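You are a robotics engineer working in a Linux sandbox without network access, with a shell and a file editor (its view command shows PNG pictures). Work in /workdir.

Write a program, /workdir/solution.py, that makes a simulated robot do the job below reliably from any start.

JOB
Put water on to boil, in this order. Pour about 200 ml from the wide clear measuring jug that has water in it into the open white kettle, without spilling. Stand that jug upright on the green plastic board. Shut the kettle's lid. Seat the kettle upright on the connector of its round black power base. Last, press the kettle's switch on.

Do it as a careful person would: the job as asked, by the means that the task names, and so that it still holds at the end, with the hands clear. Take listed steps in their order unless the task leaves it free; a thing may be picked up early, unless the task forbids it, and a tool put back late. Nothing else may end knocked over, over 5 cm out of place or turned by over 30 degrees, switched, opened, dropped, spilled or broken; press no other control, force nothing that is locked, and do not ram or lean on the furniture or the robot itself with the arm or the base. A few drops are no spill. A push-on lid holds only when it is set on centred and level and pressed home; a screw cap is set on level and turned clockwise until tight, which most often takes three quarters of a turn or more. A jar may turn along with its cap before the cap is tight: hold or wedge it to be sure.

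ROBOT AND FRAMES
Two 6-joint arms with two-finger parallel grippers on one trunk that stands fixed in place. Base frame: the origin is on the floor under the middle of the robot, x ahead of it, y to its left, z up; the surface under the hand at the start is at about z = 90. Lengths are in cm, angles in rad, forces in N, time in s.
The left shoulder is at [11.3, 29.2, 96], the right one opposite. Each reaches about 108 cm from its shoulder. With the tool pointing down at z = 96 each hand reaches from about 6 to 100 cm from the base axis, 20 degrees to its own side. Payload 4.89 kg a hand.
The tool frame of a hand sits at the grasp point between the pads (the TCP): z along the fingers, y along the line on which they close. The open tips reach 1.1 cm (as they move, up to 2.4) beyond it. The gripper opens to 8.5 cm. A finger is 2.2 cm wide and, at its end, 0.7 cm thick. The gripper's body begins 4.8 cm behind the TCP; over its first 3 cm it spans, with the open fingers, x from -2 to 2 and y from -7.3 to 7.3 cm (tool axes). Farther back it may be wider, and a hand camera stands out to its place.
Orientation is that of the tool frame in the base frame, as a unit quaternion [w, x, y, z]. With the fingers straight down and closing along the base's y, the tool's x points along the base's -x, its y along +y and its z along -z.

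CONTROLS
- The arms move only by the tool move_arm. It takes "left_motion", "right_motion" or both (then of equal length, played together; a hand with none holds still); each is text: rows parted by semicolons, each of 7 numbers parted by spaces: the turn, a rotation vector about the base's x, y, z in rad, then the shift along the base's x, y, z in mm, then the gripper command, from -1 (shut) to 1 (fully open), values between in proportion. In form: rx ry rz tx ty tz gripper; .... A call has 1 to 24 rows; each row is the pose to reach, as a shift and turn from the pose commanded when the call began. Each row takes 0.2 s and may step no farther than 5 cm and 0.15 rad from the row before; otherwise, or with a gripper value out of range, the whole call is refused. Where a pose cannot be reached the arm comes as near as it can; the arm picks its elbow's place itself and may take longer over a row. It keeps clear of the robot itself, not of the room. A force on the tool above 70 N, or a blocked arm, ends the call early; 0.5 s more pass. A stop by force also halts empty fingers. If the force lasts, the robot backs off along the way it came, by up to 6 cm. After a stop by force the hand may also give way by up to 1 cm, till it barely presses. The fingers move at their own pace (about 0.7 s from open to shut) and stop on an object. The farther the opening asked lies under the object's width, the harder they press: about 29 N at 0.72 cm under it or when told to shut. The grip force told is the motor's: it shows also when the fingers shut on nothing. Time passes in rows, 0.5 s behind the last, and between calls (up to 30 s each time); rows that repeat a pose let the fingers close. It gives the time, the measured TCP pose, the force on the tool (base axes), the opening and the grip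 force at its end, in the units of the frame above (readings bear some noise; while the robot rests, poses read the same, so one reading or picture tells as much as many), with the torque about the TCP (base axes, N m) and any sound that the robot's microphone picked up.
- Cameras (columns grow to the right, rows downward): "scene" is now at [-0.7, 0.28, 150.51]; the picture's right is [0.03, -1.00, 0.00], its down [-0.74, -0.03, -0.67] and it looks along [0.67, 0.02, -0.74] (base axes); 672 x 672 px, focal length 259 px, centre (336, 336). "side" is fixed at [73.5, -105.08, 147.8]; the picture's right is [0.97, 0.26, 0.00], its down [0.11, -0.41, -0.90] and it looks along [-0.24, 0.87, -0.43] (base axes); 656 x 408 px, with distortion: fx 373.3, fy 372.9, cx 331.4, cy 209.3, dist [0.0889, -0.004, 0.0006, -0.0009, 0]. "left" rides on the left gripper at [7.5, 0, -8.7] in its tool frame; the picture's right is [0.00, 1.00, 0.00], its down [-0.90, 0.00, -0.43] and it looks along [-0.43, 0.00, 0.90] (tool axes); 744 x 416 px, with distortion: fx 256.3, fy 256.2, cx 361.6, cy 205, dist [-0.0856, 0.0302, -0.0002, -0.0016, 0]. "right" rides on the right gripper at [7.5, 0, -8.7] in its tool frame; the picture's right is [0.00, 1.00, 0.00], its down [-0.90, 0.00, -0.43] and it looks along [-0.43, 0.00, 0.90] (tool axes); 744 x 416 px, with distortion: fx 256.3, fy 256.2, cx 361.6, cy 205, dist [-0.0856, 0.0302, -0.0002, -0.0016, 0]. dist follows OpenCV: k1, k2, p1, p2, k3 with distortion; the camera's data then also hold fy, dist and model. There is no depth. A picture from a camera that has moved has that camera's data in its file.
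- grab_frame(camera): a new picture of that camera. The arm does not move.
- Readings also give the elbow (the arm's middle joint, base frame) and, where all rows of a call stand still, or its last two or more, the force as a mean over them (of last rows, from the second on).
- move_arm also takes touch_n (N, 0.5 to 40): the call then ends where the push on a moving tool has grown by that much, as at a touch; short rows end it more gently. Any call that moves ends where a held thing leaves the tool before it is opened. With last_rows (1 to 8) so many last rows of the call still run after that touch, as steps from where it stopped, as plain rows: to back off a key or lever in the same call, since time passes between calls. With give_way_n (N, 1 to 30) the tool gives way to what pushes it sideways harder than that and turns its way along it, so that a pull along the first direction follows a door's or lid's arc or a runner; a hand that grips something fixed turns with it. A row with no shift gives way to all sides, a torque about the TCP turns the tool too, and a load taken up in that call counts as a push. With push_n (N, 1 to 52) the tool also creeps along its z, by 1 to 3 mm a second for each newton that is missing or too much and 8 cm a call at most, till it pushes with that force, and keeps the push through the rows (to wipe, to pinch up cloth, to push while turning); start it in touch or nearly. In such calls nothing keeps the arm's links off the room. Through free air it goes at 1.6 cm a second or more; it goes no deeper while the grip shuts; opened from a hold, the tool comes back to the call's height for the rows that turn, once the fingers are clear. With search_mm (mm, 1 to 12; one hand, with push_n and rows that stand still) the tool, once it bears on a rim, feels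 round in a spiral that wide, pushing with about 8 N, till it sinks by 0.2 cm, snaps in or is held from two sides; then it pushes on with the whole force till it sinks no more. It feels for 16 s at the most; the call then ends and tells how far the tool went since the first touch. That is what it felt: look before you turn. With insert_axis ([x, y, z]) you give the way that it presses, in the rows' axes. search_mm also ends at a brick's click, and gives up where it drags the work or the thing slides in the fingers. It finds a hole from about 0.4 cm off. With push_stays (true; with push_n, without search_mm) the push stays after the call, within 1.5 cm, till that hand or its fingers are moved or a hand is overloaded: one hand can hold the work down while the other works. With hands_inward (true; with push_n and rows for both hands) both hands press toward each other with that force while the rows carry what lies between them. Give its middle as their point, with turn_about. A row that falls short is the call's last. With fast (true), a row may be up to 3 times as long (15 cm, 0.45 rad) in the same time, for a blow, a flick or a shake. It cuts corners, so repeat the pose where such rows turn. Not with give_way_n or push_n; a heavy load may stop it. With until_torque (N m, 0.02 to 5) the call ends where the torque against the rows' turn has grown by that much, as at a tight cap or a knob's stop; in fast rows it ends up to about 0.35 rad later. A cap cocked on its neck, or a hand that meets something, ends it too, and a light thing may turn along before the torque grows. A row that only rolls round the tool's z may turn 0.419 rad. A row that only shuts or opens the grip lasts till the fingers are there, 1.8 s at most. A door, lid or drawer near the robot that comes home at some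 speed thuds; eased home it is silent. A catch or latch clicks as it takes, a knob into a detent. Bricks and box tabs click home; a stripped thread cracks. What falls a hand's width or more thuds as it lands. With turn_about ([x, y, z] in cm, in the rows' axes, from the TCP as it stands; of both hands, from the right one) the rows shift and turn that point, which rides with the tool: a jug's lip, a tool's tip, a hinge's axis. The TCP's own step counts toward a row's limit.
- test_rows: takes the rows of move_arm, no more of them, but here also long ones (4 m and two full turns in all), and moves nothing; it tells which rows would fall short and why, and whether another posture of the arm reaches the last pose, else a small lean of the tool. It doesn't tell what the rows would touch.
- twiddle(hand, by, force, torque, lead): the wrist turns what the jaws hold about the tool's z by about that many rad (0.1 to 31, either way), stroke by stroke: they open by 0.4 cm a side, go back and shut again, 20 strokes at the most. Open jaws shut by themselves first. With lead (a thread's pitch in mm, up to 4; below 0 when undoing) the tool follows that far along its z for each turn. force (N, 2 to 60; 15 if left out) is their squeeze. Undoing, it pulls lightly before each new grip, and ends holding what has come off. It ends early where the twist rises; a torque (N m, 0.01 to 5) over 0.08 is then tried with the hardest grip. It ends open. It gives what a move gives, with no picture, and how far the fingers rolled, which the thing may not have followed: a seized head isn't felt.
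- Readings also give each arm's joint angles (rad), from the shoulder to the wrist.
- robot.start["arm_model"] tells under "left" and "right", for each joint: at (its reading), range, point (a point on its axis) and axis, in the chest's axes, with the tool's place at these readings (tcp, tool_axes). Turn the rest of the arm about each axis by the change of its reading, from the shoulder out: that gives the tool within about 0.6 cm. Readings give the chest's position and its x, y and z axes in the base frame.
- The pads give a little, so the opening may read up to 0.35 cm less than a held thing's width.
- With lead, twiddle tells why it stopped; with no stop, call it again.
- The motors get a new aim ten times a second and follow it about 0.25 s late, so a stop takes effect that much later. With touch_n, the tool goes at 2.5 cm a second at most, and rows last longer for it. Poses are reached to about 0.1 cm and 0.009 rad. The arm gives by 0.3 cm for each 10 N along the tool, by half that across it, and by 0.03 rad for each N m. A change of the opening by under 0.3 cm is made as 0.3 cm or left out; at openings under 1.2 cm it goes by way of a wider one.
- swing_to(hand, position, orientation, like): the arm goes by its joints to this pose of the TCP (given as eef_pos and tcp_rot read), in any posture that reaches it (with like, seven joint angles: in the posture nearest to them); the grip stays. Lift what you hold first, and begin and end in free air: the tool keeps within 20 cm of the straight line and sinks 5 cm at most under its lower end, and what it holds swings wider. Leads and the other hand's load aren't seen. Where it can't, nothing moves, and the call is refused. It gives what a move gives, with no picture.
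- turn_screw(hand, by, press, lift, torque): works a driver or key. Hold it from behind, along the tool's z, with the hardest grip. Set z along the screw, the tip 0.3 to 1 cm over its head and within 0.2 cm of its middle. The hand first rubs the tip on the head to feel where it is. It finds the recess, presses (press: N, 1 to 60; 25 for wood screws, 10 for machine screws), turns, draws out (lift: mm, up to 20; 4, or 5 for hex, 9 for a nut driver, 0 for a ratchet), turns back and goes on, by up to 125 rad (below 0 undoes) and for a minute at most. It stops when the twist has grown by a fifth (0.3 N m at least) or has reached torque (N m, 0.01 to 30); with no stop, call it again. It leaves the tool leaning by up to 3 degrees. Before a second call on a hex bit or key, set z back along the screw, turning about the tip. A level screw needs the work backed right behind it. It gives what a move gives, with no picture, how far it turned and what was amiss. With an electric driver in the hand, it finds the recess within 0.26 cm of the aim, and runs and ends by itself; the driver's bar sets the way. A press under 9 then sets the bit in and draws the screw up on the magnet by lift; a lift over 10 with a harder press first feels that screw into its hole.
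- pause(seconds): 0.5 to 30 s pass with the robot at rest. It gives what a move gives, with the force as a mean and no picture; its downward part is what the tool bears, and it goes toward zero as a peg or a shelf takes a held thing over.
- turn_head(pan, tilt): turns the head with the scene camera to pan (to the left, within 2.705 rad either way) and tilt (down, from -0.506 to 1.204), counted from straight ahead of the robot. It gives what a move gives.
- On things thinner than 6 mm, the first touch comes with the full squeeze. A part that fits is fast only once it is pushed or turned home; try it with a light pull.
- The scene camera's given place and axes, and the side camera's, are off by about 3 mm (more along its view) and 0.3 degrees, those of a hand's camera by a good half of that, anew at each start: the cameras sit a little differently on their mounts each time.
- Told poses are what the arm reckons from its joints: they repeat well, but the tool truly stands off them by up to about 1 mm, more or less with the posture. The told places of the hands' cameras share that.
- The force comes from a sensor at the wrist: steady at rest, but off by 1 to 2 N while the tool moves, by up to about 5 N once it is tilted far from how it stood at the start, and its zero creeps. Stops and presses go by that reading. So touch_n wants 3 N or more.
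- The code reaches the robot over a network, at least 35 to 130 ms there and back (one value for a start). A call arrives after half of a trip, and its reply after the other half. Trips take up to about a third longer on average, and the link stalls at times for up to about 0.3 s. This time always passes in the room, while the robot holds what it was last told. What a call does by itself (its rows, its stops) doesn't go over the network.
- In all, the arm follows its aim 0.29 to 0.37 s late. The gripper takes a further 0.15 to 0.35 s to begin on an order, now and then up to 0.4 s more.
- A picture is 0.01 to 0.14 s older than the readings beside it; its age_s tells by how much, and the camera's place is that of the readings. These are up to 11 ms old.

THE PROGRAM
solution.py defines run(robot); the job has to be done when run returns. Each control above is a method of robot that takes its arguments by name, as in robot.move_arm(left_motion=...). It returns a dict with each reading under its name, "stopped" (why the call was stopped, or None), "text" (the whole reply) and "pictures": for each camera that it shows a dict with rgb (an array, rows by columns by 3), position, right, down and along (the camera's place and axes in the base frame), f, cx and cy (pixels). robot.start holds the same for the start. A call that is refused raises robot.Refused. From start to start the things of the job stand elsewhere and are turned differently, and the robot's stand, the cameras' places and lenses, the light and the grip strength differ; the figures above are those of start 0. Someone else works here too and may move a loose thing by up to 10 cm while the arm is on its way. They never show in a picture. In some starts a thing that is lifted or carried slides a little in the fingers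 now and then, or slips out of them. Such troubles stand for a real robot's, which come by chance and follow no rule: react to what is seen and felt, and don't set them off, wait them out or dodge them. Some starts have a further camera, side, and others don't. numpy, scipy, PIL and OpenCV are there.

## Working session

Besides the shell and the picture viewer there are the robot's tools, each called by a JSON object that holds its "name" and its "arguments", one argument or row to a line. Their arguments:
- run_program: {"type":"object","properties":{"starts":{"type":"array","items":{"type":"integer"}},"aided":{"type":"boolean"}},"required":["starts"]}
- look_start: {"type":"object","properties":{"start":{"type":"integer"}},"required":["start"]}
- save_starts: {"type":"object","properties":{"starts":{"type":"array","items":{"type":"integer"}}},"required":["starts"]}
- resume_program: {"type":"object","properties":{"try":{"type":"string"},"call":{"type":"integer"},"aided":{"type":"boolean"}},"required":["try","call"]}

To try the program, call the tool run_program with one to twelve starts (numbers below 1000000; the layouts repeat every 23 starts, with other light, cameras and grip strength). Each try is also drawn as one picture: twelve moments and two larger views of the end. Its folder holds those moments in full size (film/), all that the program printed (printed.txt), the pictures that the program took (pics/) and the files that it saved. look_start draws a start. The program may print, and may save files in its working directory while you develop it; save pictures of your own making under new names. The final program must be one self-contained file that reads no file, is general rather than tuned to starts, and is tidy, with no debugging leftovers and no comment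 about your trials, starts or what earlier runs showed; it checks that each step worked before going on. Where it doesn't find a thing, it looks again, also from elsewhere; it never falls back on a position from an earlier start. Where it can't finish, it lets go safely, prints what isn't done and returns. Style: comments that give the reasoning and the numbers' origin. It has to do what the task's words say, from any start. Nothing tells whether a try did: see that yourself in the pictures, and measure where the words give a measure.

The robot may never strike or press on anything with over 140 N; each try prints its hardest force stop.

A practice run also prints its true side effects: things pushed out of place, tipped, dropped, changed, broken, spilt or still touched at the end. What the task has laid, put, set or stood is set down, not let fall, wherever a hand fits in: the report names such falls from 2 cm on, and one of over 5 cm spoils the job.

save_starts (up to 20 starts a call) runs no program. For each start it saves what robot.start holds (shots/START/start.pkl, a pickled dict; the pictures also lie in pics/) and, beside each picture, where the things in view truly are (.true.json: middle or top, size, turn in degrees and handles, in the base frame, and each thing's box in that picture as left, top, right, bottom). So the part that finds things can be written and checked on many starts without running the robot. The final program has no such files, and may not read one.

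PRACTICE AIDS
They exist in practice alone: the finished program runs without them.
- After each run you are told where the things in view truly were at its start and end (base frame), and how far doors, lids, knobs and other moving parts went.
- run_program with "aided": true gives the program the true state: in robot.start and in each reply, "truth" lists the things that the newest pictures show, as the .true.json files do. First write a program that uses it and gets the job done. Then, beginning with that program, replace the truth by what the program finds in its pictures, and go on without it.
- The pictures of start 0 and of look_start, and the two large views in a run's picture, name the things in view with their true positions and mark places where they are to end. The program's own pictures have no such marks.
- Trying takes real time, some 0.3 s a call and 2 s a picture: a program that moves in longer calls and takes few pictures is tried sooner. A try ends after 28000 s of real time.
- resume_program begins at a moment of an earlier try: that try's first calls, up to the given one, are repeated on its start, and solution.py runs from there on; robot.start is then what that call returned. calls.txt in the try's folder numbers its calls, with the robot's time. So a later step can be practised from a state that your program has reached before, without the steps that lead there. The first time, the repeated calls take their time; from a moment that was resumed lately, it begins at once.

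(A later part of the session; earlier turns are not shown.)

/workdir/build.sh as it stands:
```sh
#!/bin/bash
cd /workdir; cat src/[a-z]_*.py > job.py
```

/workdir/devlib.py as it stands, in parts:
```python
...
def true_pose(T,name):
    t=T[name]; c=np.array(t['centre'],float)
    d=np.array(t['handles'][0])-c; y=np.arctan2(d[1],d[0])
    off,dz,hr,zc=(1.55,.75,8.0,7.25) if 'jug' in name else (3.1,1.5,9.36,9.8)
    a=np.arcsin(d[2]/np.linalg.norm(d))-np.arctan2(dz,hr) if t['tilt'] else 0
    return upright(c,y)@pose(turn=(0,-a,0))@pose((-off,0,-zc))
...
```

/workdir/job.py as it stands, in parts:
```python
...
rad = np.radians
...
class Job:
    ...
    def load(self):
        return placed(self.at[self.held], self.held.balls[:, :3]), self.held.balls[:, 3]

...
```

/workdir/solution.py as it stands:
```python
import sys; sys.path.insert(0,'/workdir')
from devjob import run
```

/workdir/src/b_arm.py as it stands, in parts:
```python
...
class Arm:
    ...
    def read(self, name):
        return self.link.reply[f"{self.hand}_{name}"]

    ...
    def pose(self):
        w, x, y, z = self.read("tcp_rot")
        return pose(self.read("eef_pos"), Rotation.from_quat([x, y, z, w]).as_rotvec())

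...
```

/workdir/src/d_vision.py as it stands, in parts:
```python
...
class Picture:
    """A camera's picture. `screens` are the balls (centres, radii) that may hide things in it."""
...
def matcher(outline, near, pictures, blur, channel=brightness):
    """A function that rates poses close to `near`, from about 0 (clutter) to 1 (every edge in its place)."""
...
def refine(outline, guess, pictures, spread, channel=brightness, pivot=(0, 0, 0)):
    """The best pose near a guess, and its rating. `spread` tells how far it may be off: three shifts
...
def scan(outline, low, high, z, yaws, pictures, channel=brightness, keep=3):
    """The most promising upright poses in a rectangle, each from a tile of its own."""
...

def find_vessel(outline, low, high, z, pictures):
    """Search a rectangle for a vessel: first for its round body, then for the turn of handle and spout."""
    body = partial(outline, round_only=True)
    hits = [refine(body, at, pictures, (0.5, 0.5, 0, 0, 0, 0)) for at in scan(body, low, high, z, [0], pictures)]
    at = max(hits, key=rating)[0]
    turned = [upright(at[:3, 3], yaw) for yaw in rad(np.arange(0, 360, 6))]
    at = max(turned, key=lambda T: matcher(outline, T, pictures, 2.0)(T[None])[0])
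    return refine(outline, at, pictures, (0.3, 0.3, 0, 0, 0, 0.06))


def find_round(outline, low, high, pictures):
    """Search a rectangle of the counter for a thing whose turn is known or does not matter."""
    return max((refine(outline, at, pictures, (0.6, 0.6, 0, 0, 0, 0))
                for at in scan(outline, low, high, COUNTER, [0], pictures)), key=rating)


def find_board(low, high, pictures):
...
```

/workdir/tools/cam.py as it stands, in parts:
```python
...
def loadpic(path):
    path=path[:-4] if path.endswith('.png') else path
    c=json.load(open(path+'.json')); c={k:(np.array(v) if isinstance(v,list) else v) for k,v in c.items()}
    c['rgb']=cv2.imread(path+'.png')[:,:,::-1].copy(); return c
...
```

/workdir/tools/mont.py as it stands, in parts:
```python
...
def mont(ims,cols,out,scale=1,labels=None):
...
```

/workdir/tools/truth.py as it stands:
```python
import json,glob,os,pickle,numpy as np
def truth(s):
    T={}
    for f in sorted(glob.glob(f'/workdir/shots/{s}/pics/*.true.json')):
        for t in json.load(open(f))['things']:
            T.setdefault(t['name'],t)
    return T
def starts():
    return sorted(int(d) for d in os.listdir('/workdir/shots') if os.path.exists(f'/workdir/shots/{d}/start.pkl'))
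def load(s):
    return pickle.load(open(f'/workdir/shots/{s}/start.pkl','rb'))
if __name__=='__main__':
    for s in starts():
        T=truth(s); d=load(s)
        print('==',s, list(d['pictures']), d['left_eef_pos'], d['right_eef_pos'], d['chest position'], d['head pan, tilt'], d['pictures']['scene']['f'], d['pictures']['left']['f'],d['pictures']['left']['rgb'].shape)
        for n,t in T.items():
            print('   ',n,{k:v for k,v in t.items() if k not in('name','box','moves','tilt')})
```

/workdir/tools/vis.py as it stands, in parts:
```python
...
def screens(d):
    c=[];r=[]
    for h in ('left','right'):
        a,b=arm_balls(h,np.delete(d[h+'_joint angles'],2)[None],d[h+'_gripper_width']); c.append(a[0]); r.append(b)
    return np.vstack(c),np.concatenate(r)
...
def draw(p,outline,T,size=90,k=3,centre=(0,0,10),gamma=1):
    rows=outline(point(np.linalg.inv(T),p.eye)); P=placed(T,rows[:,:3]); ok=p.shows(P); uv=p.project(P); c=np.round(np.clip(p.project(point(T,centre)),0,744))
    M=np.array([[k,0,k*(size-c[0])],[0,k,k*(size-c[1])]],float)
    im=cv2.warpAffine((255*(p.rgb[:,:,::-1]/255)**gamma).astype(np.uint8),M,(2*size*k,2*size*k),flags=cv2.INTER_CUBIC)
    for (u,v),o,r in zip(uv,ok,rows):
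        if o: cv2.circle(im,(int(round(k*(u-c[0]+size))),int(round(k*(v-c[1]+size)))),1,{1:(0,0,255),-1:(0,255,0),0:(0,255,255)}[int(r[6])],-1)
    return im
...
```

```bash
cd /workdir; cat src/g_job.py; cat devjob.py devlib.py
```

```text
# ---------------------------------------------------------------- the job
WANTED = 200.0  # millilitres
SURE = 0.17  # things that are there rate above 0.2, the best of the clutter about 0.12
# Where a hand waits, as joint angles: high, and out of the way of the other arm and the head's camera.
PARKED = {"left": np.array([-0.55, -0.45, 1.35, 0.9, np.pi / 2, 0]),
          "right": np.array([-1.0, 0.0, 1.15, 1.15, np.pi / 2, 0])}


class Upset(Unfinished):
    """Something moved or slipped; the step can begin again from a new look."""


class Job:
    def __init__(self, robot):
        self.link = Link(robot)
        self.left, self.right = Arm(self.link, "left"), Arm(self.link, "right")
        self.at = {}  # the poses of the two vessels, as last seen
        self.corner = self.board = self.base = None
        self.lid_angle = LID_OPEN
        self.holder = self.held = self.grip = None  # the arm, its vessel and the tool's pose in that
        self.filled = self.water = None  # millilitres in the jug, at first and now

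    # ------------------------------------------------------------ moving
    def other(self, arm):
        return self.right if arm is self.left else self.left

    def obstacles(self, arm, but=None):
        found = kitchen_obstacles(self.corner) + [cluster(*self.other(arm).body())]
        if JUG in self.at and but is not JUG:
            found += jug_obstacles(self.at[JUG])
        if KETTLE in self.at and but is not KETTLE:
            found += kettle_obstacles(self.at[KETTLE], self.lid_angle)
        if self.held and arm is not self.holder:
            found.append(cluster(*self.load()))
        return found

    def load(self):
        return placed(self.at[self.held], self.held.balls[:, :3]), self.held.balls[:, 3]

    def travel(self, arm, goal):
        """Move an empty hand to these joint angles, round everything known."""
        way = plan_way(arm.hand, arm.joints, goal, arm.opening, self.obstacles(arm))
        if way is None or not arm.follow(forward(arm.hand, way)[0]):
            raise Upset(f"the {arm.hand} arm has no free way")

    def park(self, arm):
        if np.abs(arm.joints - PARKED[arm.hand]).max() > 0.05:
            self.travel(arm, PARKED[arm.hand])

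    # ------------------------------------------------------------ seeing
    def picture(self, data):
        screens = [self.left.body(), self.right.body()]
        return Picture(data, tuple(np.concatenate(part) for part in zip(*screens)))

    def look(self, camera):
        return self.picture(self.link.call("grab_frame", camera=camera)["pictures"][camera])

    def look_from(self, arm, target, distance, elevations, unlike=()):
        """Take a picture of a point from the nearest free place, well away from the earlier pictures."""
        obstacles = self.obstacles(arm)
        region = target + ring(5, 0, 6)
        options = sorted(views(arm.hand, target, distance, elevations),
                         key=lambda view: np.abs(view[0] - arm.joints) @ (1, 1, 1, 0.7, 0.5, 0.3))
        for q, tool, eye in options:
            sight = np.linspace(eye, region, 12)[:8]
            if (all(np.linalg.norm(eye - picture.eye) > distance / 2 for picture in unlike)
                    and clearance(obstacles, sight, 0) > 0
                    and arm_clearance(arm.hand, q[None], arm.opening, obstacles) > 3):
                self.travel(arm, q)
                return [self.look(arm.hand)]
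        return []

    def outline(self, vessel):
        return partial(kettle_outline, lid_angle=self.lid_angle) if vessel is KETTLE else jug_outline

    def search(self, name, find, pictures, places, arms):
        """Find a thing in the pictures; failing that, look at these places from elsewhere."""
        hit = find(pictures)
        for place, arm in itertools.product(places, arms):
            if rating(hit) >= SURE:
                break
            more = self.look_from(arm, place, 38, (80, 65, 50), pictures)
            if more:
                pictures = pictures + more
                hit = find(more + [self.look("scene")])
        if rating(hit) < SURE:
            raise Unfinished(f"{name} cannot be found")
        return hit[0]

    def free_arms(self):
        return [arm for arm in (self.left, self.right) if arm is not self.holder]

    def survey(self):
        first = [self.picture(self.link.reply["pictures"][camera]) for camera in ("scene", "left", "right")]
        # The robot stands within a hand's breadth of the same place before the counter.
        corner = find_round(kitchen_outline, (98, 72), (122, 96), first[:1])
        for pan in (0.3, 0.0, 0.6):
            if rating(corner) < SURE:
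                self.link.call("turn_head", pan=pan, tilt=0.65)
                corner = find_round(kitchen_outline, (94, 68), (126, 100), [self.look("scene")])
        if rating(corner) < SURE:
            raise Unfinished("the counter cannot be made out")
        self.corner = corner[0][:3, 3]
        low, high = self.corner[:2] - (76, 140), self.corner[:2] - (48, 10)
        places = [self.corner - (62, aside, -10) for aside in (75, 45, 105)]
        for vessel in (KETTLE, JUG):
            find = partial(find_vessel, self.outline(vessel), low, high, COUNTER)
            self.at[vessel] = self.search(vessel.name, find, first, places, self.free_arms())
        self.board = self.search("the board", partial(find_board, low, high), first, places[::-1], [self.right])

    def sight(self, vessel, pictures):
        """Find a standing vessel anew, as far round its last place as someone may have moved it.

        Tells whether it has stayed.
        """
        was = self.at[vessel]
        find = partial(find_vessel, self.outline(vessel), was[:2, 3] - 12, was[:2, 3] + 12, was[2, 3])
        places = [point(was, 14 * UP)] * 3
        self.at[vessel] = self.search(vessel.name, find, pictures, places, self.free_arms())
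        distance, angle = gap(was, self.at[vessel])
        return distance < 1.5 and angle < rad(12)

    def sight_from_above(self, vessel, arm):
        close = self.look_from(arm, point(self.at[vessel], 14 * UP), 32, (75, 60))
        self.sight(vessel, close + [self.look("scene")])

    def check_hold(self):
        """Make sure of the held vessel, and measure how it now sits in the fingers. Gives the picture."""
        arm, vessel = self.holder, self.held
        picture = self.look(arm.hand)
        # Between the pads it can shift and pivot in the plane of its handle, and hardly otherwise.
        spread = np.array([0.3, 0.15, 0.3, 0.015, 0.04, 0.015])
        at, rated = max((refine(vessel.outline, arm.pose @ np.linalg.inv(self.grip), [picture], spread * wide,
                                pivot=self.grip[:3, 3]) for wide in (1, 3)), key=rating)
        if abs(arm.read("gripper_width") - vessel.bar) > 0.7:
            raise Upset(f"{vessel.name} slipped out of the fingers")
        self.at[vessel], self.grip = at, np.linalg.inv(at) @ arm.pose
        return picture

    # ------------------------------------------------------------ handling
    def take(self, arm, vessel, grip):
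        arm.grip(OPENING)
        self.travel(arm, inverse(arm.hand, backed(self.at[vessel] @ grip, APPROACH))[0])
        if not self.sight(vessel, [self.look(arm.hand)]):
            raise Upset(f"{vessel.name} has been moved")
        tool = self.at[vessel] @ grip
        arrived = arm.go(backed(tool, APPROACH)) and arm.go(tool, step=0.5, touch_n=6)
        seen, rated = refine(vessel.outline, self.at[vessel], [self.look(arm.hand)], (0.3, 0.3, 0, 0, 0, 0.03))
        if gap(arm.pose, seen @ grip)[0] > 0.8 or abs(arm.grip(0) - vessel.bar) > 0.4:
            self.let_go(arm)
            raise Upset(f"the fingers missed the handle of {vessel.name}")
        self.holder, self.held, self.grip = arm, vessel, np.linalg.inv(seen) @ arm.pose
        self.at[vessel] = seen
        self.carry(line(seen, shifted(seen, LIFT * UP)), step=0.7)
        self.check_hold()

    def carry(self, path, step=2.0, turn=0.08):
        """Lead the held vessel along a path; gently, so that water stays calm and the grip holds."""
        arm, vessel = self.holder, self.held
        arrived = arm.follow(np.concatenate([arm.pose[None], path[1:] @ self.grip]), step, turn)
        self.at[vessel] = arm.pose @ np.linalg.inv(self.grip)
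        if abs(arm.read("gripper_width") - vessel.bar) > 0.7:
            raise Upset(f"{vessel.name} slipped out of the fingers")
        if not arrived:
            raise Upset(f"the arm stopped short with {vessel.name}")

    def lower(self, goal):
        """Lower the held vessel onto a place until it bears there. Gives its height over that place."""
        arm, vessel = self.holder, self.held
        self.carry(line(self.at[vessel], shifted(goal, 2 * UP), shifted(goal, 1 * UP)), step=0.7)
        if arm.go(shifted(goal, -1.2 * UP) @ self.grip, step=0.12, touch_n=5):
            raise Upset(f"nothing bears {vessel.name}")
        self.at[vessel] = arm.pose @ np.linalg.inv(self.grip)
        return self.at[vessel][2, 3] - goal[2, 3]

    def let_go(self, arm):
        arm.grip(OPENING)
        self.holder = self.held = self.grip = None
        arm.go(backed(arm.pose, APPROACH), step=1.5)

    def set_down(self, goal, route):
        vessel, arm = self.held, self.holder
        self.carry(route)
        self.check_hold()
        self.lower(goal)
        self.let_go(arm)
        self.at[vessel] = goal

    def spots_on_counter(self, vessel):
        board = box(-BOARD_SIZE / 2, BOARD_SIZE / 2, self.board)
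        return [spot for spot in counter_spots(self.corner, self.at[vessel]) if board(point(spot[1], -UP + UP)) > 8]

    def plan_move(self, arm, vessel, start, goals, grips=None, usable=None):
        """How to take a standing vessel to one of the goals: (grip, goal, route), or None."""
        obstacles = self.obstacles(arm, vessel)
        for grip in grips or vessel.grips:
            plan = (room_to_take(arm.hand, vessel, start, grip, obstacles) >= SAFE and plan_set_down(
                arm.hand, vessel, shifted(start, LIFT * UP), grip, goals, obstacles, usable=usable))
            if plan:
                return grip, *plan[1:]
        return None

    def plan_held(self, goals, usable=None):
        vessel = self.held
        bypass = self.at[KETTLE][:3, 3] if vessel is JUG else None
        return plan_set_down(self.holder.hand, vessel, self.at[vessel], self.grip, goals,
                             self.obstacles(self.holder, vessel), bypass, usable)

    def rearrange(self, vessel, usable):
        """Stand a vessel on the counter in a better way, when the left arm cannot work with it as it is."""
        for arm in (self.left, self.right):
            self.park(self.other(arm))
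            plan = self.plan_move(arm, vessel, self.at[vessel], self.spots_on_counter(vessel), usable=usable)
            if plan:
                self.take(arm, vessel, plan[0])
                plan = self.plan_held([(0, plan[1])])
                if not plan:
                    raise Upset(f"there is no way to turn {vessel.name}")
                self.set_down(*plan[1:])
                self.park(self.right)
                return self.sight_from_above(vessel, self.left)
        raise Unfinished(f"{vessel.name} is out of reach")

    # ------------------------------------------------------------ pouring
    def grip_for_pouring(self, jug):
        obstacles = self.obstacles(self.left, JUG)
        for grip in JUG.grips:
            if (room_to_take("left", JUG, jug, grip, obstacles) >= SAFE
                    and plan_pour("left", shifted(jug, LIFT * UP), grip, self.at[KETTLE], rad(50), obstacles)):
                return grip
        return None

    def measure_water(self):
        picture = self.check_hold()
        volumes = np.arange(20, 600, 2.0)
        ratings = shore_ratings(self.at[JUG], picture, volumes)
        return volumes[ratings.argmax()]

    def pour(self):
        self.park(self.right)
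        self.sight_from_above(JUG, self.left)
        if self.grip_for_pouring(self.at[JUG]) is None:
            self.rearrange(JUG, lambda jug: self.grip_for_pouring(jug) is not None)
        self.take(self.left, JUG, self.grip_for_pouring(self.at[JUG]))
        jug = self.at[JUG]
        self.carry(line(jug, leaning(jug[:3, 3] + 2.5 * UP, yaw_of(jug), JUG.lean)), turn=0.05)
        self.link.call("pause", seconds=2)
        self.water = self.measure_water()
        if self.filled is None:
            self.filled = self.water
        wet, end = tilt_for(self.water) - rad(8), tilt_for(self.filled - WANTED)
        _, yaw, route = plan_pour("left", self.at[JUG], self.grip, self.at[KETTLE], wet, self.obstacles(self.left, JUG))[0]
        self.carry(route)

        def tilt(to, turn):
            now = tilt_of(self.at[JUG])
            self.carry(pour_path(self.at[KETTLE], yaw, np.linspace(now, to, 30), wet), turn=turn)

        kettle = self.at[KETTLE]
        self.sight(KETTLE, [self.look("scene")])
        self.at[KETTLE] = kettle
        self.water = self.measure_water()
        tilt(wet, 0.04)
        self.sight(KETTLE, [self.look("scene")])
        self.at[KETTLE] = kettle
        self.measure_water()
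        tilt(end - rad(3), 0.006)
        self.check_hold()
        tilt(end, 0.006)
        self.link.call("pause", seconds=5)
        self.check_hold()
        tilt(wet, 0.04)
        self.measure_water()
        tilt(JUG.lean, 0.06)
        self.link.call("pause", seconds=1)
        self.water = self.measure_water()
        print(f"Poured {self.filled - self.water:.0f} of {self.filled:.0f} ml.")

    def stand_jug_on_board(self):
        plan = self.plan_held(board_spots(self.board))
        if not plan:
            plan = self.plan_held(self.spots_on_counter(JUG), lambda jug: self.plan_move(self.right, JUG, jug, board_spots(self.board)))
            self.set_down(*plan[1:])
            self.park(self.left)
            self.sight_from_above(JUG, self.right)
            self.take(self.right, JUG, self.plan_move(self.right, JUG, self.at[JUG], board_spots(self.board))[0])
            plan = self.plan_held(board_spots(self.board))
        arm = self.holder
        self.set_down(*plan[1:])
        self.sight(JUG, [self.look(arm.hand)])
        self.park(self.right)

    def poke(self, paths, obstacles, touched):
        """Bring the left hand's shut fingers to the start of the roomiest path, and give that path."""
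        arm = self.left
        arm.grip(0)
        options = []
        for path in paths:
            q = inverse("left", path)
            room = -99 if q is None else arm_clearance("left", q, 0, obstacles, touched)
            if room >= SAFE:
                options.append((len(options) + tightness(room) + 5 * np.abs(q[0] - arm.joints).max(), q[0], path))
        if not options:
            raise Unfinished("the fingers cannot get there")
        _, start, path = min(options, key=lambda option: option[0])
        self.travel(arm, start)
        return path

    def shut_lid(self):
        arm = self.left
        self.sight_from_above(KETTLE, arm)
        kettle = self.at[KETTLE]
        tips = [point(kettle @ pose(HINGE, (0, angle, 0)), (-10.3, 0, 0)) for angle in rad([112, 90, 75, 60])]
        sweep = [o for angle in rad([82, 60]) for o in kettle_obstacles(kettle, angle)]
        path = self.poke(fingertip_paths([tips[0] + 5 * UP, *tips], yaw_of(kettle) + np.pi, (80, 60)), self.obstacles(arm, KETTLE), sweep)
        self.look(arm.hand)
        clicks = self.link.clicks
        arm.follow(path, step=0.5, touch_n=6)
        self.link.call("pause", seconds=1)
        arm.go(shifted(arm.pose, 4 * UP))
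        self.look(arm.hand)
        if self.link.clicks == clicks:
            raise Upset("the lid did not catch")
        self.lid_angle = 0.0

    def find_base(self, arm):
        low, high = self.corner[:2] - (26, 100), self.corner[:2] - (6, 45)
        places = [self.corner - (14, aside, -2) for aside in (72, 80, 64)]
        pictures = self.look_from(arm, places[0], 38, (60, 50))
        self.base = self.search("the power base", partial(find_round, base_outline, low, high), pictures, places, self.free_arms())

    def seat_kettle(self):
        arm = self.left
        self.find_base(self.right)
        self.park(self.right)
        self.sight_from_above(KETTLE, arm)

        def plan_seat(kettle):
            return self.plan_move(arm, KETTLE, kettle, base_spots(self.base), KETTLE.grips[:3])

        if not plan_seat(self.at[KETTLE]):
            self.rearrange(KETTLE, plan_seat)
        self.take(arm, KETTLE, plan_seat(self.at[KETTLE])[0])
        _, goal, route = self.plan_held(base_spots(self.base))
        self.carry(route)
        picture = self.check_hold()
        self.lower(goal)
        self.look(arm.hand)
        self.let_go(arm)
        self.at[KETTLE] = goal
        self.sight(KETTLE, [self.look(arm.hand)])

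    def press_switch(self):
        arm = self.left
        kettle = self.at[KETTLE]
        tip = point(kettle, SWITCH)
        out = heading(yaw_of(kettle) + SWITCH_YAW)
        path = self.poke(fingertip_paths([tip + 7 * UP + 3 * out, tip + 1.2 * UP], yaw_of(kettle) + SWITCH_YAW + np.pi, (70, 60, 80)),
                         self.obstacles(arm, KETTLE), kettle_obstacles(kettle, 0))
        self.look(arm.hand)
        clicks = self.link.clicks
        arm.follow(path, step=0.5, touch_n=5)
        self.look(arm.hand)
        arm.go(shifted(path[-1], -2.8 * UP), step=0.1, touch_n=9)
        self.look(arm.hand)
        arm.go(path[-1], path[0], step=1)
        self.look(arm.hand)
        self.park(arm)


def run(robot):
    job = Job(robot)
    for step in (job.survey, job.pour, job.stand_jug_on_board, job.shut_lid, job.seat_kettle, job.press_switch):
        step()
"""Development wrapper: logs calls, sightings against the truth, and saves what each picture truly shows."""
from devlib import *
import job as J, json, re, traceback
class DLink(Link):
    def __init__(s,robot):
        super().__init__(robot); s.T={}; s.note(robot.start); s.n=0; s.log=[]
    def note(s,r):
        for t in r.get('truth') or []: s.T[t['name']]=t
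    def call(s,name,**kw):
        r=super().call(name,**kw); s.note(r); s.n+=1
        h=[l for l in r['text'].splitlines() if l.startswith('heard')]
        if r['stopped'] or h:
            hand='right' if 'right_motion' in kw else 'left'
            print(f'   [{s.n}] t={s.reply["time"]}',r['stopped'],h,s.reply[hand+'_eef_pos'],s.reply[hand+'_contact_force'])
        return r
NAMES={JUG:'measuring jug',KETTLE:'kettle'}
def perr(A,P):
    D=np.linalg.inv(P)@A; return f'{D[:3,3]} {np.degrees(Rotation.from_matrix(D[:3,:3]).as_rotvec())}'
class DJob(Job):
    def __init__(s,robot):
        super().__init__(robot); s.link=DLink(robot); s.left.link=s.right.link=s.link; s.meta=[]
    def say(s,*a): print(f'[{s.link.n}] t={s.link.reply["time"]}',*a,flush=True)
    def terr(s,v):
        if NAMES[v] not in s.link.T: return f'{s.at[v][:3,3]} yaw {np.degrees(yaw_of(s.at[v])):.0f} tilt {np.degrees(tilt_of(s.at[v])):.1f}'
        P=true_pose(s.link.T,NAMES[v]); return f'err {perr(s.at[v],P)} true {P[:3,3]} tilt {np.degrees(tilt_of(P)):.1f}/{s.link.T[NAMES[v]]["tilt"]}'
    def look(s,c):
        p=super().look(c); r=s.link.reply
        s.meta.append(dict(n=s.link.n,camera=c,by=[f.name for f in traceback.extract_stack()[-5:-1]],T=dict(s.link.T),held=s.held and s.held.name,holder=s.holder and s.holder.hand,lid=s.lid_angle,
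            at={v.name:a.tolist() for v,a in s.at.items()},grip=None if s.grip is None else s.grip.tolist(),base=None if s.base is None else s.base.tolist(),
            r={k:r[k] for k in r if k.endswith(('joint angles','gripper_width','eef_pos','tcp_rot','contact_force')) or k=='time'}))
        json.dump(s.meta,open('meta.json','w')); return p
    def search(s,name,find,pictures,*a):
        def f(p): h=find(p); s.say('  search',name,len(p),h[0][:3,3],round(np.degrees(yaw_of(h[0]))),'rated',round(h[1],2)); return h
        return super().search(name,f,pictures,*a)
    def sight(s,v,p):
        r=super().sight(v,p); s.say('sight',v.name,r,s.terr(v)); return r
    def check_hold(s):
        r=super().check_hold(); s.say('hold',s.held.name,s.terr(s.held),'grip',s.grip[:3,3],round(np.degrees(np.arcsin(-s.grip[2,2])),1),s.holder.read('gripper_width'),s.holder.read('grasp_force')); return r
    def measure_water(s):
        v=super().measure_water(); s.say('water',v); return v
    def lower(s,goal):
        h=super().lower(goal); s.say('lowered',round(h,2),s.terr(s.held),s.holder.read('contact_force')); return h
    def take(s,arm,v,g):
        s.say('take',arm.hand,v.name,round(np.degrees(np.arcsin(-g[2,2]))),'cam',np.sign(g[2,0])); super().take(arm,v,g)
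def run(robot):
    j=DJob(robot)
    try:
        for step in (j.survey,j.pour,j.stand_jug_on_board,j.shut_lid,j.seat_kettle,j.press_switch):
            j.say('=====',step.__name__); step()
    except Exception: traceback.print_exc(file=sys.stdout)
    for n,t in j.link.T.items(): print(n,{k:v for k,v in t.items() if k not in('name','box')})
from job import *
import time,sys
np.set_printoptions(precision=2,suppress=True,linewidth=200)
def true_pose(T,name):
    t=T[name]; c=np.array(t['centre'],float)
    d=np.array(t['handles'][0])-c; y=np.arctan2(d[1],d[0])
    off,dz,hr,zc=(1.55,.75,8.0,7.25) if 'jug' in name else (3.1,1.5,9.36,9.8)
    a=np.arcsin(d[2]/np.linalg.norm(d))-np.arctan2(dz,hr) if t['tilt'] else 0
    return upright(c,y)@pose(turn=(0,-a,0))@pose((-off,0,-zc))
class DevLink:
    def __init__(s,robot):
        s.robot=robot; s.reply=robot.start; s.T={}; s.note(robot.start)
    def note(s,r):
        for t in r.get('truth') or []: s.T[t['name']]=t
    def call(s,name,**kw):
        r=getattr(s.robot,name)(**kw); s.note(r)
        if 'left_eef_pos' in r: s.reply=r
        if r['stopped']: print('   stopped:',r['stopped'])
        if r.get('heard'): print('   heard:',r['heard'])
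        return r
    def look(s,c): return s.call('grab_frame',camera=c)['pictures'][c]
def travel(arm,T,obs,other=None):
    if other: obs=obs+[cluster(*other.body())]
    q=inverse(arm.hand,T); assert q is not None,'no ik'
    w=plan_way(arm.hand,arm.joints,q[0],max(arm.opening,arm.read('gripper_width')),obs); assert w is not None,'no way'
    ok=arm.follow(forward(arm.hand,w)[0])
    if not ok: print('travel fell short',gap(arm.pose,T),arm.link.reply['text'][-300:])
    return ok

SHIFT={0:(0,0),1:(0,0),2:(-5,0),3:(5,5),4:(5,-5),5:(0,-5),6:(0,5),9:(0,0),10:(1,-1),11:(-5,-5),13:(.5,0),14:(5,0),15:(0,-5),16:(0,-5),17:(-5,0),18:(0,-5),19:(0,0),20:(0,5),21:(0,5),22:(0,0)}
def true_corner(s): return np.array([110,84.2,90.])+(*SHIFT[s%23],0)
```

```bash
cd /workdir; ./build.sh; python -c "import job, devjob; print('ok')"; cat tools/mock.py
```

```text
ok
"""Kinematic stand-in for the robot: only checks that plans exist and rows are legal."""
import sys,copy; sys.path[:0]=['/workdir','/workdir/tools']
from job import *
import truth as TR
class Mock:
    class Refused(Exception): pass
    def __init__(s,start):
        s.start=TR.load(start); s.T=TR.truth(start); s.start['truth']=list(s.T.values()); s.r={k:v for k,v in s.start.items() if k!='pictures'}; s.n=0
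        s.P={h:forward(h,np.delete(s.r[h+'_joint angles'],2)[None])[0][0] for h in('left','right')}
    def reply(s,dt):
        s.n+=1; s.r=dict(s.r); s.r['time']=round(s.r['time']+dt,1); s.r['pictures']={}; return s.r
    def move_arm(s,left_motion=None,right_motion=None,**kw):
        h='left' if left_motion else 'right'
        rows=np.array([[float(x) for x in r.split()] for r in (left_motion or right_motion).split(';')]); assert len(rows)<=24
        P0=s.P[h]; path=[P0]
        for r in rows:
            T=pose(P0[:3,3]+r[3:6]/10,r[:3]); T[:3,:3]=T[:3,:3]@P0[:3,:3]; path.append(T)
        path=np.array(path); d,a=gap(path[:-1],path[1:]); assert d.max()<=5 and a.max()<=.15,(d.max(),a.max())
        q=inverse(h,path[-1]); 
        if q is None: print('MOCK: unreachable',path[-1][:3,3]); q=np.delete(s.r[h+'_joint angles'],2)[None]
        r=s.reply(.2*len(rows)+.5); s.P[h]=path[-1]; x,y,z,w=Rotation.from_matrix(path[-1][:3,:3]).as_quat()
        r[h+'_eef_pos']=list(path[-1][:3,3]); r[h+'_tcp_rot']=[w,x,y,z]; r[h+'_joint angles']=list(np.insert(q[0],2,0)); r[h+'_gripper_width']=(rows[-1,6]+1)*4.25
        return r
    def grab_frame(s,camera):
        r=s.reply(.1); r['pictures']={camera:s.start['pictures'][camera]}; return r
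    def pause(s,seconds): return s.reply(seconds)
    def turn_head(s,pan,tilt): return s.reply(1)
if __name__=='__main__':
    import runpy
    m=Mock(int(sys.argv[1])); runpy.run_path('/workdir/solution.py')['run'](m); print('mock calls',m.n,'time',m.r['time'])
```

{"name": "run_program", "arguments": {
  "starts": [0],
  "aided": true
}}

```text
start 0: the program ran to its end; ended at 26 s after 7 calls; force stops 0; side effects: none; picture: runs/008_start0/film.png
truly, at the start (base frame, cm): measuring jug middle [39.3, 2.1, 97.2], turned -85.0 degrees; kettle middle [47.4, 36.9, 99.8], turned 110.0 degrees; plastic board middle [44.0, -36.7, 90.5], turned -93.0 degrees; kettle lid middle [46.6, 38.9, 115.6], turned to 81.8 degrees (shut 0.0, open 82.0); kettle base middle [98.9, 17.9, 91.1], turned 24.0 degrees; kettle switch middle [55.6, 42.4, 92.2], turned to 0.0 degrees (shut 0.0, open 14.0)
truly, at the end (base frame, cm): measuring jug middle [39.3, 2.1, 97.2], turned -85.0 degrees; kettle middle [47.4, 36.9, 99.8], turned 110.0 degrees; plastic board middle [44.0, -36.7, 90.5], turned -93.0 degrees; kettle lid middle [46.6, 38.9, 115.6], turned to 81.8 degrees (shut 0.0, open 82.0); kettle base middle [98.9, 17.9, 91.1], turned 24.0 degrees; porridge bowl middle [70.5, -6.5, 93.4], turned -90.0 degrees; used fork middle [70.0, 6.0, 91.1], turned -6.0 degrees; used side plate middle [73.0, -27.0, 91.0], turned -90.0 degrees; top drawer middle [57.5, -31.6, 77.4], slid to 0.0 (shut 0.0, open 42.0); greasy spoon middle [70.0, 11.0, 90.9], turned 3.0 degrees
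truly, parts that move: kettle lid turns from 0 (shut) to 82 (open) degrees: 81.8 at the start, 81.8 to 81.8 on the way, 81.8 at the end; kettle switch turns from 0 (shut) to 14 (open) degrees: 0 at the start, 0 to 0 on the way, 0 at the end; dial turns from 0 (shut) to 355 (open) degrees: 0 at the start, 0 to 0 on the way, 0 at the end; top drawer slides from 0 (shut) to 420 (open) mm: 0 at the start, 0 to 0 on the way, 0 at the end
ake(self.left, JUG, self.grip_for_pouring(self.at[JUG]))
    ~~~~~~~~~^^^^^^^^^^^^^^^^^^^^^^^^^^^^^^^^^^^^^^^^^^^^^^^^^^^^^
  File "/workdir/devjob.py", line 44, in take
    s.say('take',arm.hand,v.name,round(np.degrees(np.arcsin(-g[2,2]))),'cam',np.sign(g[2,0])); super().take(arm,v,g)
                                                                                               ~~~~~~~~~~~~^^^^^^^^^
  File "/workdir/job.py", line 1045, in take
    raise Upset(f"{vessel.name} has been moved")
job.Upset: the jug has been moved
measuring jug {'centre': [39.3, 2.1, 97.2], 'size': [17.3, 12.0, 14.5], 'yaw': -85.0, 'tilt': 0, 'foot_top_z': [90.0, 104.5], 'handles': [[40.0, -5.9, 98.0]]}
kettle {'centre': [47.4, 36.9, 99.8], 'size': [21.9, 15.6, 19.6], 'yaw': 110.0, 'tilt': 0, 'foot_top_z': [90.0, 109.6], 'handles': [[44.2, 45.7, 101.3]]}
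plastic board {'centre': [44.0, -36.7, 90.5], 'size': [38.0, 26.0, 1.1], 'yaw': -93.0, 'tilt': 0, 'foot_top_z': [90.0, 91.1]}
kettle lid {'centre': [46.6, 38.9, 115.6], 'handles': [[45.9, 40.9, 117.6]], 'moves': 'turns', 'axis': [-0.94, -0.33, 0.0], 'pivot': [46.3, 39.7, 109.9], 'now': 81.8, 'shut_open': [0.0, 82.0]}
kettle base {'centre': [98.9, 17.9, 91.1], 'size': [17.9, 17.9, 2.3], 'yaw': 24.0, 'tilt': 0, 'foot_top_z': [90.0, 92.3]}
kettle switch {'centre': [55.6, 42.4, 92.2], 'handles': [[56.0, 42.7, 92.6]], 'moves': 'turns', 'axis': [-0.76, 0.65, 0.0], 'pivot': [53.1, 39.4, 92.2], 'now': 0.0, 'shut_open': [0.0, 14.0]}
mug of coffee {'centre': [69.0, 21.5, 94.7], 'size': [11.6, 7.8, 9.5], 'yaw': -120.0, 'tilt': 0, 'foot_top_z': [90.0, 99.5], 'handles': [[66.3, 16.9, 95.5]]}
greasy spoon {'centre': [70.0, 11.0, 90.9], 'size': [18.9, 3.9, 1.8], 'yaw': 3.0, 'tilt': 0, 'foot_top_z': [90.0, 91.8], 'handles': [[67.4, 10.9, 90.8]]}
used fork {'centre': [70.0, 6.0, 91.1], 'size': [19.5, 2.5, 2.2], 'yaw': -6.0, 'tilt': 0, 'foot_top_z': [90.0, 92.2], 'handles': [[67.3, 6.3, 90.7]]}
porridge bowl {'centre': [70.5, -6.5, 93.4], 'size': [15.0, 14.8, 6.8], 'yaw': -90.0, 'tilt': 0, 'foot_top_z': [90.0, 96.8]}
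dial {'centre': [81.0, 26.0, 94.8], 'moves': 'turns', 'axis': [0.0, 0.0, -1.0], 'pivot': [81.0, 26.0, 93.9], 'now': 0.0, 'shut_open': [0.0, 355.0]}
used side plate {'centre': [73.0, -27.0, 91.0], 'size': [20.0, 19.7, 2.0], 'yaw': -90.0, 'tilt': 0, 'foot_top_z': [90.0, 92.0]}
top drawer {'centre': [57.5, -31.6, 77.4], 'handles': [[33.7, -31.5, 81.4]], 'moves': 'slides', 'axis': [-1.0, 0.0, 0.0], 'now': 0.0, 'shut_open': [0.0, 42.0]}
```

```bash
cd /workdir; head -40 runs/008_start0/printed.txt; ls runs/008_start0 runs/008_start0/pics; cat runs/008_start0/calls.txt | cut -c1-200
```

```text
[0] t=0.0 ===== survey
[0] t=0.0   search the kettle 3 [48.33 33.84 90.  ] 109 rated 0.28
[0] t=0.0   search the jug 3 [39.16  3.41 90.  ] -85 rated 0.32
[0] t=0.0   search the board 3 [ 43.79 -36.67  91.1 ] 87 rated 0.5
[0] t=0.0 ===== pour
[4] t=17.0   search the jug 2 [39.1   3.61 90.  ] -85 rated 0.35
[4] t=17.0 sight the jug True err [ 0.03 -0.06  0.05] [0.   0.   0.25] true [39.16  3.64 89.95] tilt 0.0/0
[4] t=17.0 take left the jug 55 cam 1.0
[7] t=25.5   search the jug 1 [39.27  3.53 90.  ] 80 rated 0.3
[7] t=25.5 sight the jug False err [0.12 0.1  0.05] [  0.     0.   165.18] true [39.16  3.64 89.95] tilt 0.0/0
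Traceback (most recent call last):
  File "/workdir/devjob.py", line 49, in run
    j.say('=====',step.__name__); step()
                                  ~~~~^^
  File "/workdir/job.py", line 1144, in pour
    self.take(self.left, JUG, self.grip_for_pouring(self.at[JUG]))
    ~~~~~~~~~^^^^^^^^^^^^^^^^^^^^^^^^^^^^^^^^^^^^^^^^^^^^^^^^^^^^^
  File "/workdir/devjob.py", line 44, in take
    s.say('take',arm.hand,v.name,round(np.degrees(np.arcsin(-g[2,2]))),'cam',np.sign(g[2,0])); super().take(arm,v,g)
                                                                                               ~~~~~~~~~~~~^^^^^^^^^
  File "/workdir/job.py", line 1045, in take
    raise Upset(f"{vessel.name} has been moved")
job.Upset: the jug has been moved
measuring jug {'centre': [39.3, 2.1, 97.2], 'size': [17.3, 12.0, 14.5], 'yaw': -85.0, 'tilt': 0, 'foot_top_z': [90.0, 104.5], 'handles': [[40.0, -5.9, 98.0]]}
kettle {'centre': [47.4, 36.9, 99.8], 'size': [21.9, 15.6, 19.6], 'yaw': 110.0, 'tilt': 0, 'foot_top_z': [90.0, 109.6], 'handles': [[44.2, 45.7, 101.3]]}
plastic board {'centre': [44.0, -36.7, 90.5], 'size': [38.0, 26.0, 1.1], 'yaw': -93.0, 'tilt': 0, 'foot_top_z': [90.0, 91.1]}
kettle lid {'centre': [46.6, 38.9, 115.6], 'handles': [[45.9, 40.9, 117.6]], 'moves': 'turns', 'axis': [-0.94, -0.33, 0.0], 'pivot': [46.3, 39.7, 109.9], 'now': 81.8, 'shut_open': [0.0, 82.0]}
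kettle base {'centre': [98.9, 17.9, 91.1], 'size': [17.9, 17.9, 2.3], 'yaw': 24.0, 'tilt': 0, 'foot_top_z': [90.0, 92.3]}
kettle switch {'centre': [55.6, 42.4, 92.2], 'handles': [[56.0, 42.7, 92.6]], 'moves': 'turns', 'axis': [-0.76, 0.65, 0.0], 'pivot': [53.1, 39.4, 92.2], 'now': 0.0, 'shut_open': [0.0, 14.0]}
mug of coffee {'centre': [69.0, 21.5, 94.7], 'size': [11.6, 7.8, 9.5], 'yaw': -120.0, 'tilt': 0, 'foot_top_z': [90.0, 99.5], 'handles': [[66.3, 16.9, 95.5]]}
greasy spoon {'centre': [70.0, 11.0, 90.9], 'size': [18.9, 3.9, 1.8], 'yaw': 3.0, 'tilt': 0, 'foot_top_z': [90.0, 91.8], 'handles': [[67.4, 10.9, 90.8]]}
used fork {'centre': [70.0, 6.0, 91.1], 'size': [19.5, 2.5, 2.2], 'yaw': -6.0, 'tilt': 0, 'foot_top_z': [90.0, 92.2], 'handles': [[67.3, 6.3, 90.7]]}
porridge bowl {'centre': [70.5, -6.5, 93.4], 'size': [15.0, 14.8, 6.8], 'yaw': -90.0, 'tilt': 0, 'foot_top_z': [90.0, 96.8]}
dial {'centre': [81.0, 26.0, 94.8], 'moves': 'turns', 'axis': [0.0, 0.0, -1.0], 'pivot': [81.0, 26.0, 93.9], 'now': 0.0, 'shut_open': [0.0, 355.0]}
used side plate {'centre': [73.0, -27.0, 91.0], 'size': [20.0, 19.7, 2.0], 'yaw': -90.0, 'tilt': 0, 'foot_top_z': [90.0, 92.0]}
top drawer {'centre': [57.5, -31.6, 77.4], 'handles': [[33.7, -31.5, 81.4]], 'moves': 'slides', 'axis': [-1.0, 0.0, 0.0], 'now': 0.0, 'shut_open': [0.0, 42.0]}
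runs/008_start0:
calls.txt
film
film.png
meta.json
pics
printed.txt
solution.py

runs/008_start0/pics:
000_left.json
000_left.png
000_right.json
000_right.png
000_scene.json
000_scene.png
000_side.json
000_side.png
004_left.json
004_left.png
005_scene.json
005_scene.png
009_left.json
009_left.png
1 13.5 s move_arm
2 17.0 s move_arm
3 17.0 s grab_frame
4 17.1 s grab_frame
5 20.3 s move_arm
6 25.5 s move_arm
7 25.5 s grab_frame
```

View /workdir/runs/008_start0/pics/009_left.png

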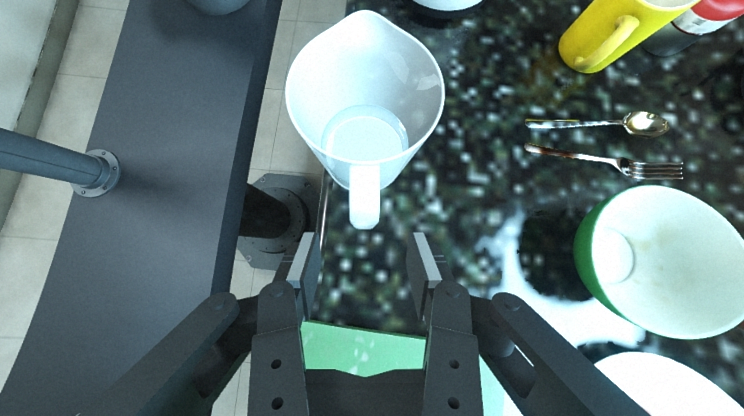

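```bash
cd /workdir; cat tools/vis.py; cat tools/cam.py tools/mont.py; cat runs/008_start0/pics/009_left.json
```

```text
import sys,time; sys.path[:0]=['/workdir/tools','/workdir']
from truth import *; from devlib import *; from mont import *
from functools import partial
def screens(d):
    c=[];r=[]
    for h in ('left','right'):
        a,b=arm_balls(h,np.delete(d[h+'_joint angles'],2)[None],d[h+'_gripper_width']); c.append(a[0]); r.append(b)
    return np.vstack(c),np.concatenate(r)
def pics(s,names=('scene','left','right')):
    d=load(s); return [Picture(d['pictures'][n],screens(d)) for n in names]
def draw(p,outline,T,size=90,k=3,centre=(0,0,10),gamma=1):
    rows=outline(point(np.linalg.inv(T),p.eye)); P=placed(T,rows[:,:3]); ok=p.shows(P); uv=p.project(P); c=np.round(np.clip(p.project(point(T,centre)),0,744))
    M=np.array([[k,0,k*(size-c[0])],[0,k,k*(size-c[1])]],float)
    im=cv2.warpAffine((255*(p.rgb[:,:,::-1]/255)**gamma).astype(np.uint8),M,(2*size*k,2*size*k),flags=cv2.INTER_CUBIC)
    for (u,v),o,r in zip(uv,ok,rows):
        if o: cv2.circle(im,(int(round(k*(u-c[0]+size))),int(round(k*(v-c[1]+size)))),1,{1:(0,0,255),-1:(0,255,0),0:(0,255,255)}[int(r[6])],-1)
    return im
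def err(T,P): return np.round(np.r_[T[:2,3]-P[:2,3],np.degrees(wrap(yaw_of(T)-yaw_of(P)))],2)
if __name__=='__main__':
    names=sys.argv[1].split(','); ims=[];lab=[]
    for s in (list(map(int,sys.argv[2:])) or starts()):
        P=pics(s,names); T=truth(s); o=[]; t=time.time()
        for n,ol in (('measuring jug',jug_outline),('kettle',partial(kettle_outline,lid_angle=LID_OPEN))):
            F,r=find_vessel(ol,(32,-28),(64,68),90,P); o+=[err(F,true_pose(T,n)),round(r,2)]
            ims.append(draw(P[-1 if n!='kettle' or len(P)<3 else 1],ol,F,80,2)); lab.append(s)
        print(s,*o,round(time.time()-t,1),flush=True)
    mont(ims[:20],4,'/workdir/viz/m1.png',1,lab)
import json,cv2,numpy as np
def loadpic(path):
    path=path[:-4] if path.endswith('.png') else path
    c=json.load(open(path+'.json')); c={k:(np.array(v) if isinstance(v,list) else v) for k,v in c.items()}
    c['rgb']=cv2.imread(path+'.png')[:,:,::-1].copy(); return c
def project(c,P):
    d=np.asarray(P,float)-c['position']; z=d@c['along']; z=np.where(z>1,z,np.nan); x=d@c['right']/z; y=d@c['down']/z
    if 'dist' in c:
        k1,k2,p1,p2,k3=c['dist']; r=x*x+y*y; g=1+k1*r+k2*r*r+k3*r**3
        x,y=x*g+2*p1*x*y+p2*(r+2*x*x),y*g+p1*(r+2*y*y)+2*p2*x*y
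    return np.stack([c['f']*x+c['cx'],c.get('fy',c['f'])*y+c['cy']],-1)
def ray(c,u,v):
    K=np.array([[c['f'],0,c['cx']],[0,c.get('fy',c['f']),c['cy']],[0,0,1]])
    x,y=cv2.undistortPointsIter(np.array([[[u,v]]],float),K,np.array(c.get('dist',np.zeros(5)),float),None,None,(3,50,1e-9))[0,0]
    d=c['along']+x*c['right']+y*c['down']; return d/np.linalg.norm(d)
def onz(c,u,v,z):
    d=ray(c,u,v); return c['position']+d*(z-c['position'][2])/d[2]
def rect(c,o,ax,ay,xr,yr,s=20,grid=2,gamma=1):
    X,Y=np.meshgrid(np.arange(xr[0],xr[1],1/s),np.arange(yr[1],yr[0],-1/s))
    uv=project(c,np.array(o)+X[...,None]*ax+Y[...,None]*ay).astype(np.float32)
    im=cv2.remap(c['rgb'][:,:,::-1].copy(),uv[...,0],uv[...,1],cv2.INTER_CUBIC)
    im=(255*(im/255.)**gamma).astype(np.uint8)
    if grid:
        ov=im.copy()
        for x in range(int(np.ceil(xr[0]/grid))*grid,int(xr[1])+1,grid):
            u=int(round((x-xr[0])*s)); cv2.line(ov,(u,0),(u,9999),(0,0,255),1); cv2.putText(im,str(x),(u+1,im.shape[0]-3),0,.38,(0,255,255),1)
        for y in range(int(np.ceil(yr[0]/grid))*grid,int(yr[1])+1,grid):
            v=int(round((yr[1]-y)*s)); cv2.line(ov,(0,v),(9999,v),(0,0,255),1); cv2.putText(im,str(y),(1,v-2),0,.38,(0,255,255),1)
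        im=cv2.addWeighted(im,.72,ov,.28,0)
    return im
def arr(c): return {k:(np.array(v) if isinstance(v,list) else v) for k,v in c.items()}
import sys,cv2,numpy as np
def mont(ims,cols,out,scale=1,labels=None):
    ims=[cv2.resize(i,None,fx=scale,fy=scale,interpolation=cv2.INTER_CUBIC if scale>1 else cv2.INTER_AREA) for i in ims]
    h=max(i.shape[0] for i in ims); w=max(i.shape[1] for i in ims)
    rows=(len(ims)+cols-1)//cols
    M=np.zeros((rows*h,cols*w,3),np.uint8)
    for k,i in enumerate(ims):
        r,c=divmod(k,cols); M[r*h:r*h+i.shape[0],c*w:c*w+i.shape[1]]=i
        if labels: cv2.putText(M,str(labels[k]),(c*w+4,r*h+16),0,0.55,(0,0,255),2)
    cv2.imwrite(out,M)
{"position": [40.2, -8.35, 121.49], "right": [0.9957, 0.0922, -0.0048], "down": [0.0901, -0.9818, -0.1675], "along": [-0.0201, 0.1663, -0.9858], "f": 256.3, "cx": 361.6, "cy": 205.0, "fy": 256.2, "dist": [-0.0856, 0.0302, -0.0002, -0.0016, 0], "model": "radial", "age_s": 0.036}
```

```bash
cd /workdir; cat > tools/ev.py <<'E'
import sys,glob,json; sys.path[:0]=['/workdir/tools','/workdir']
from vis import *; from cam import loadpic
def records(run):
    run=glob.glob(f'/workdir/runs/{run}*')[0]
    meta=json.load(open(run+'/meta.json')); files=sorted((f for f in glob.glob(run+'/pics/*.png') if not f.split('/')[-1].startswith('000')),key=lambda f:int(f.split('/')[-1].split('_')[0]))
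    files=files[-len(meta):]
    out=[]
    for m,f in zip(meta,files):
        assert f.endswith(m['camera']+'.png'),(f,m['camera'])
        p=Picture(loadpic(f),screens(m['r'])); m['file']=f; m['at']={k:np.array(v) for k,v in m['at'].items()}
        if m['grip'] is not None: m['grip']=np.array(m['grip'])
        out.append((p,m))
    return out
def perr(A,P):
    D=np.linalg.inv(P)@A; return np.r_[D[:3,3],np.degrees(Rotation.from_matrix(D[:3,:3]).as_rotvec())].round(2)
if __name__=='__main__':
    for k,(p,m) in enumerate(records(sys.argv[1])): print(k,m['n'],m['file'].split('/')[-1],m['by'],m['held'])
E
python - <<'E'
import re
s=open('/workdir/src/d_vision.py').read()
old=s[s.index('def find_vessel'):s.index('def find_round')]
new='''def find_vessel(outline, low, high, z, pictures):
    """Search a rectangle for a vessel: first for its round body, then for the turn of handle and spout."""
    body = partial(outline, round_only=True)
    hits = [refine(body, at, pictures, (0.5, 0.5, 0, 0, 0, 0)) for at in scan(body, low, high, z, [0], pictures)]
    middle = max(hits, key=rating)[0][:3, 3]
    nearby = np.array([pose((x, y, 0), (0, 0, yaw)) for x in (-0.3, 0, 0.3) for y in (-0.3, 0, 0.3)
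                       for yaw in rad(np.arange(-6, 6, 2))])
    hits = []
    for near in (upright(middle, yaw) for yaw in rad(np.arange(0, 360, 12))):
        ratings = matcher(outline, near, pictures, 2.0)(near @ nearby)
        hits.append((near @ nearby[ratings.argmax()], ratings.max()))
    return max((refine(outline, at, pictures, (0.3, 0.3, 0, 0, 0, 0.05))
                for at, _ in sorted(hits, key=rating)[-3:]), key=rating)


'''
open('/workdir/src/d_vision.py','w').write(s.replace(old,new))
E
./build.sh; cat > /tmp/t.py <<'E'
import sys; sys.path[:0]=['/workdir/tools']
from ev import *
R=records('008')
for p,m in R:
    P=true_pose(m['T'],'measuring jug'); t=time.time()
    F,r=find_vessel(jug_outline,P[:2,3]-12,P[:2,3]+12,90,[p]); print(m['camera'],perr(F,P),r,time.time()-t, refine(jug_outline,P,[p],(.3,.3,0,0,0,.05))[1])
mont([draw(p,jug_outline,F,130,3)],1,'/workdir/viz/m1.png')
E
OMP_NUM_THREADS=1 python /tmp/t.py
```

```text
left [ 0.07 -0.06  0.05  0.    0.    0.08] 0.45442214662640995 0.8079876899719238 0.4685307504204574
scene [-0.15 -0.06  0.05  0.    0.    0.64] 0.2853741448055143 1.1038336753845215 0.2854015767553141
left [   0.11    0.06    0.05   -0.     -0.   -166.4 ] 0.3171890814588376 0.6855983734130859 0.33467207622428125
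```

```bash
cd /workdir; cat > /tmp/t.py <<'E'
import sys; sys.path[:0]=['/workdir/tools']
from ev import *
R=records('008')
p,m=R[2]
P=true_pose(m['T'],'measuring jug')
F,r=find_vessel(jug_outline,P[:2,3]-12,P[:2,3]+12,90,[p]); G,r2=refine(jug_outline,P,[p],(.3,.3,0,0,0,.05)); print(perr(G,P))
mont([draw(p,jug_outline,F,130,3),draw(p,jug_outline,G,130,3)],2,'/workdir/viz/m1.png')
E
OMP_NUM_THREADS=1 python /tmp/t.py
```

```text
[0.25 0.03 0.   0.   0.   0.23]
```

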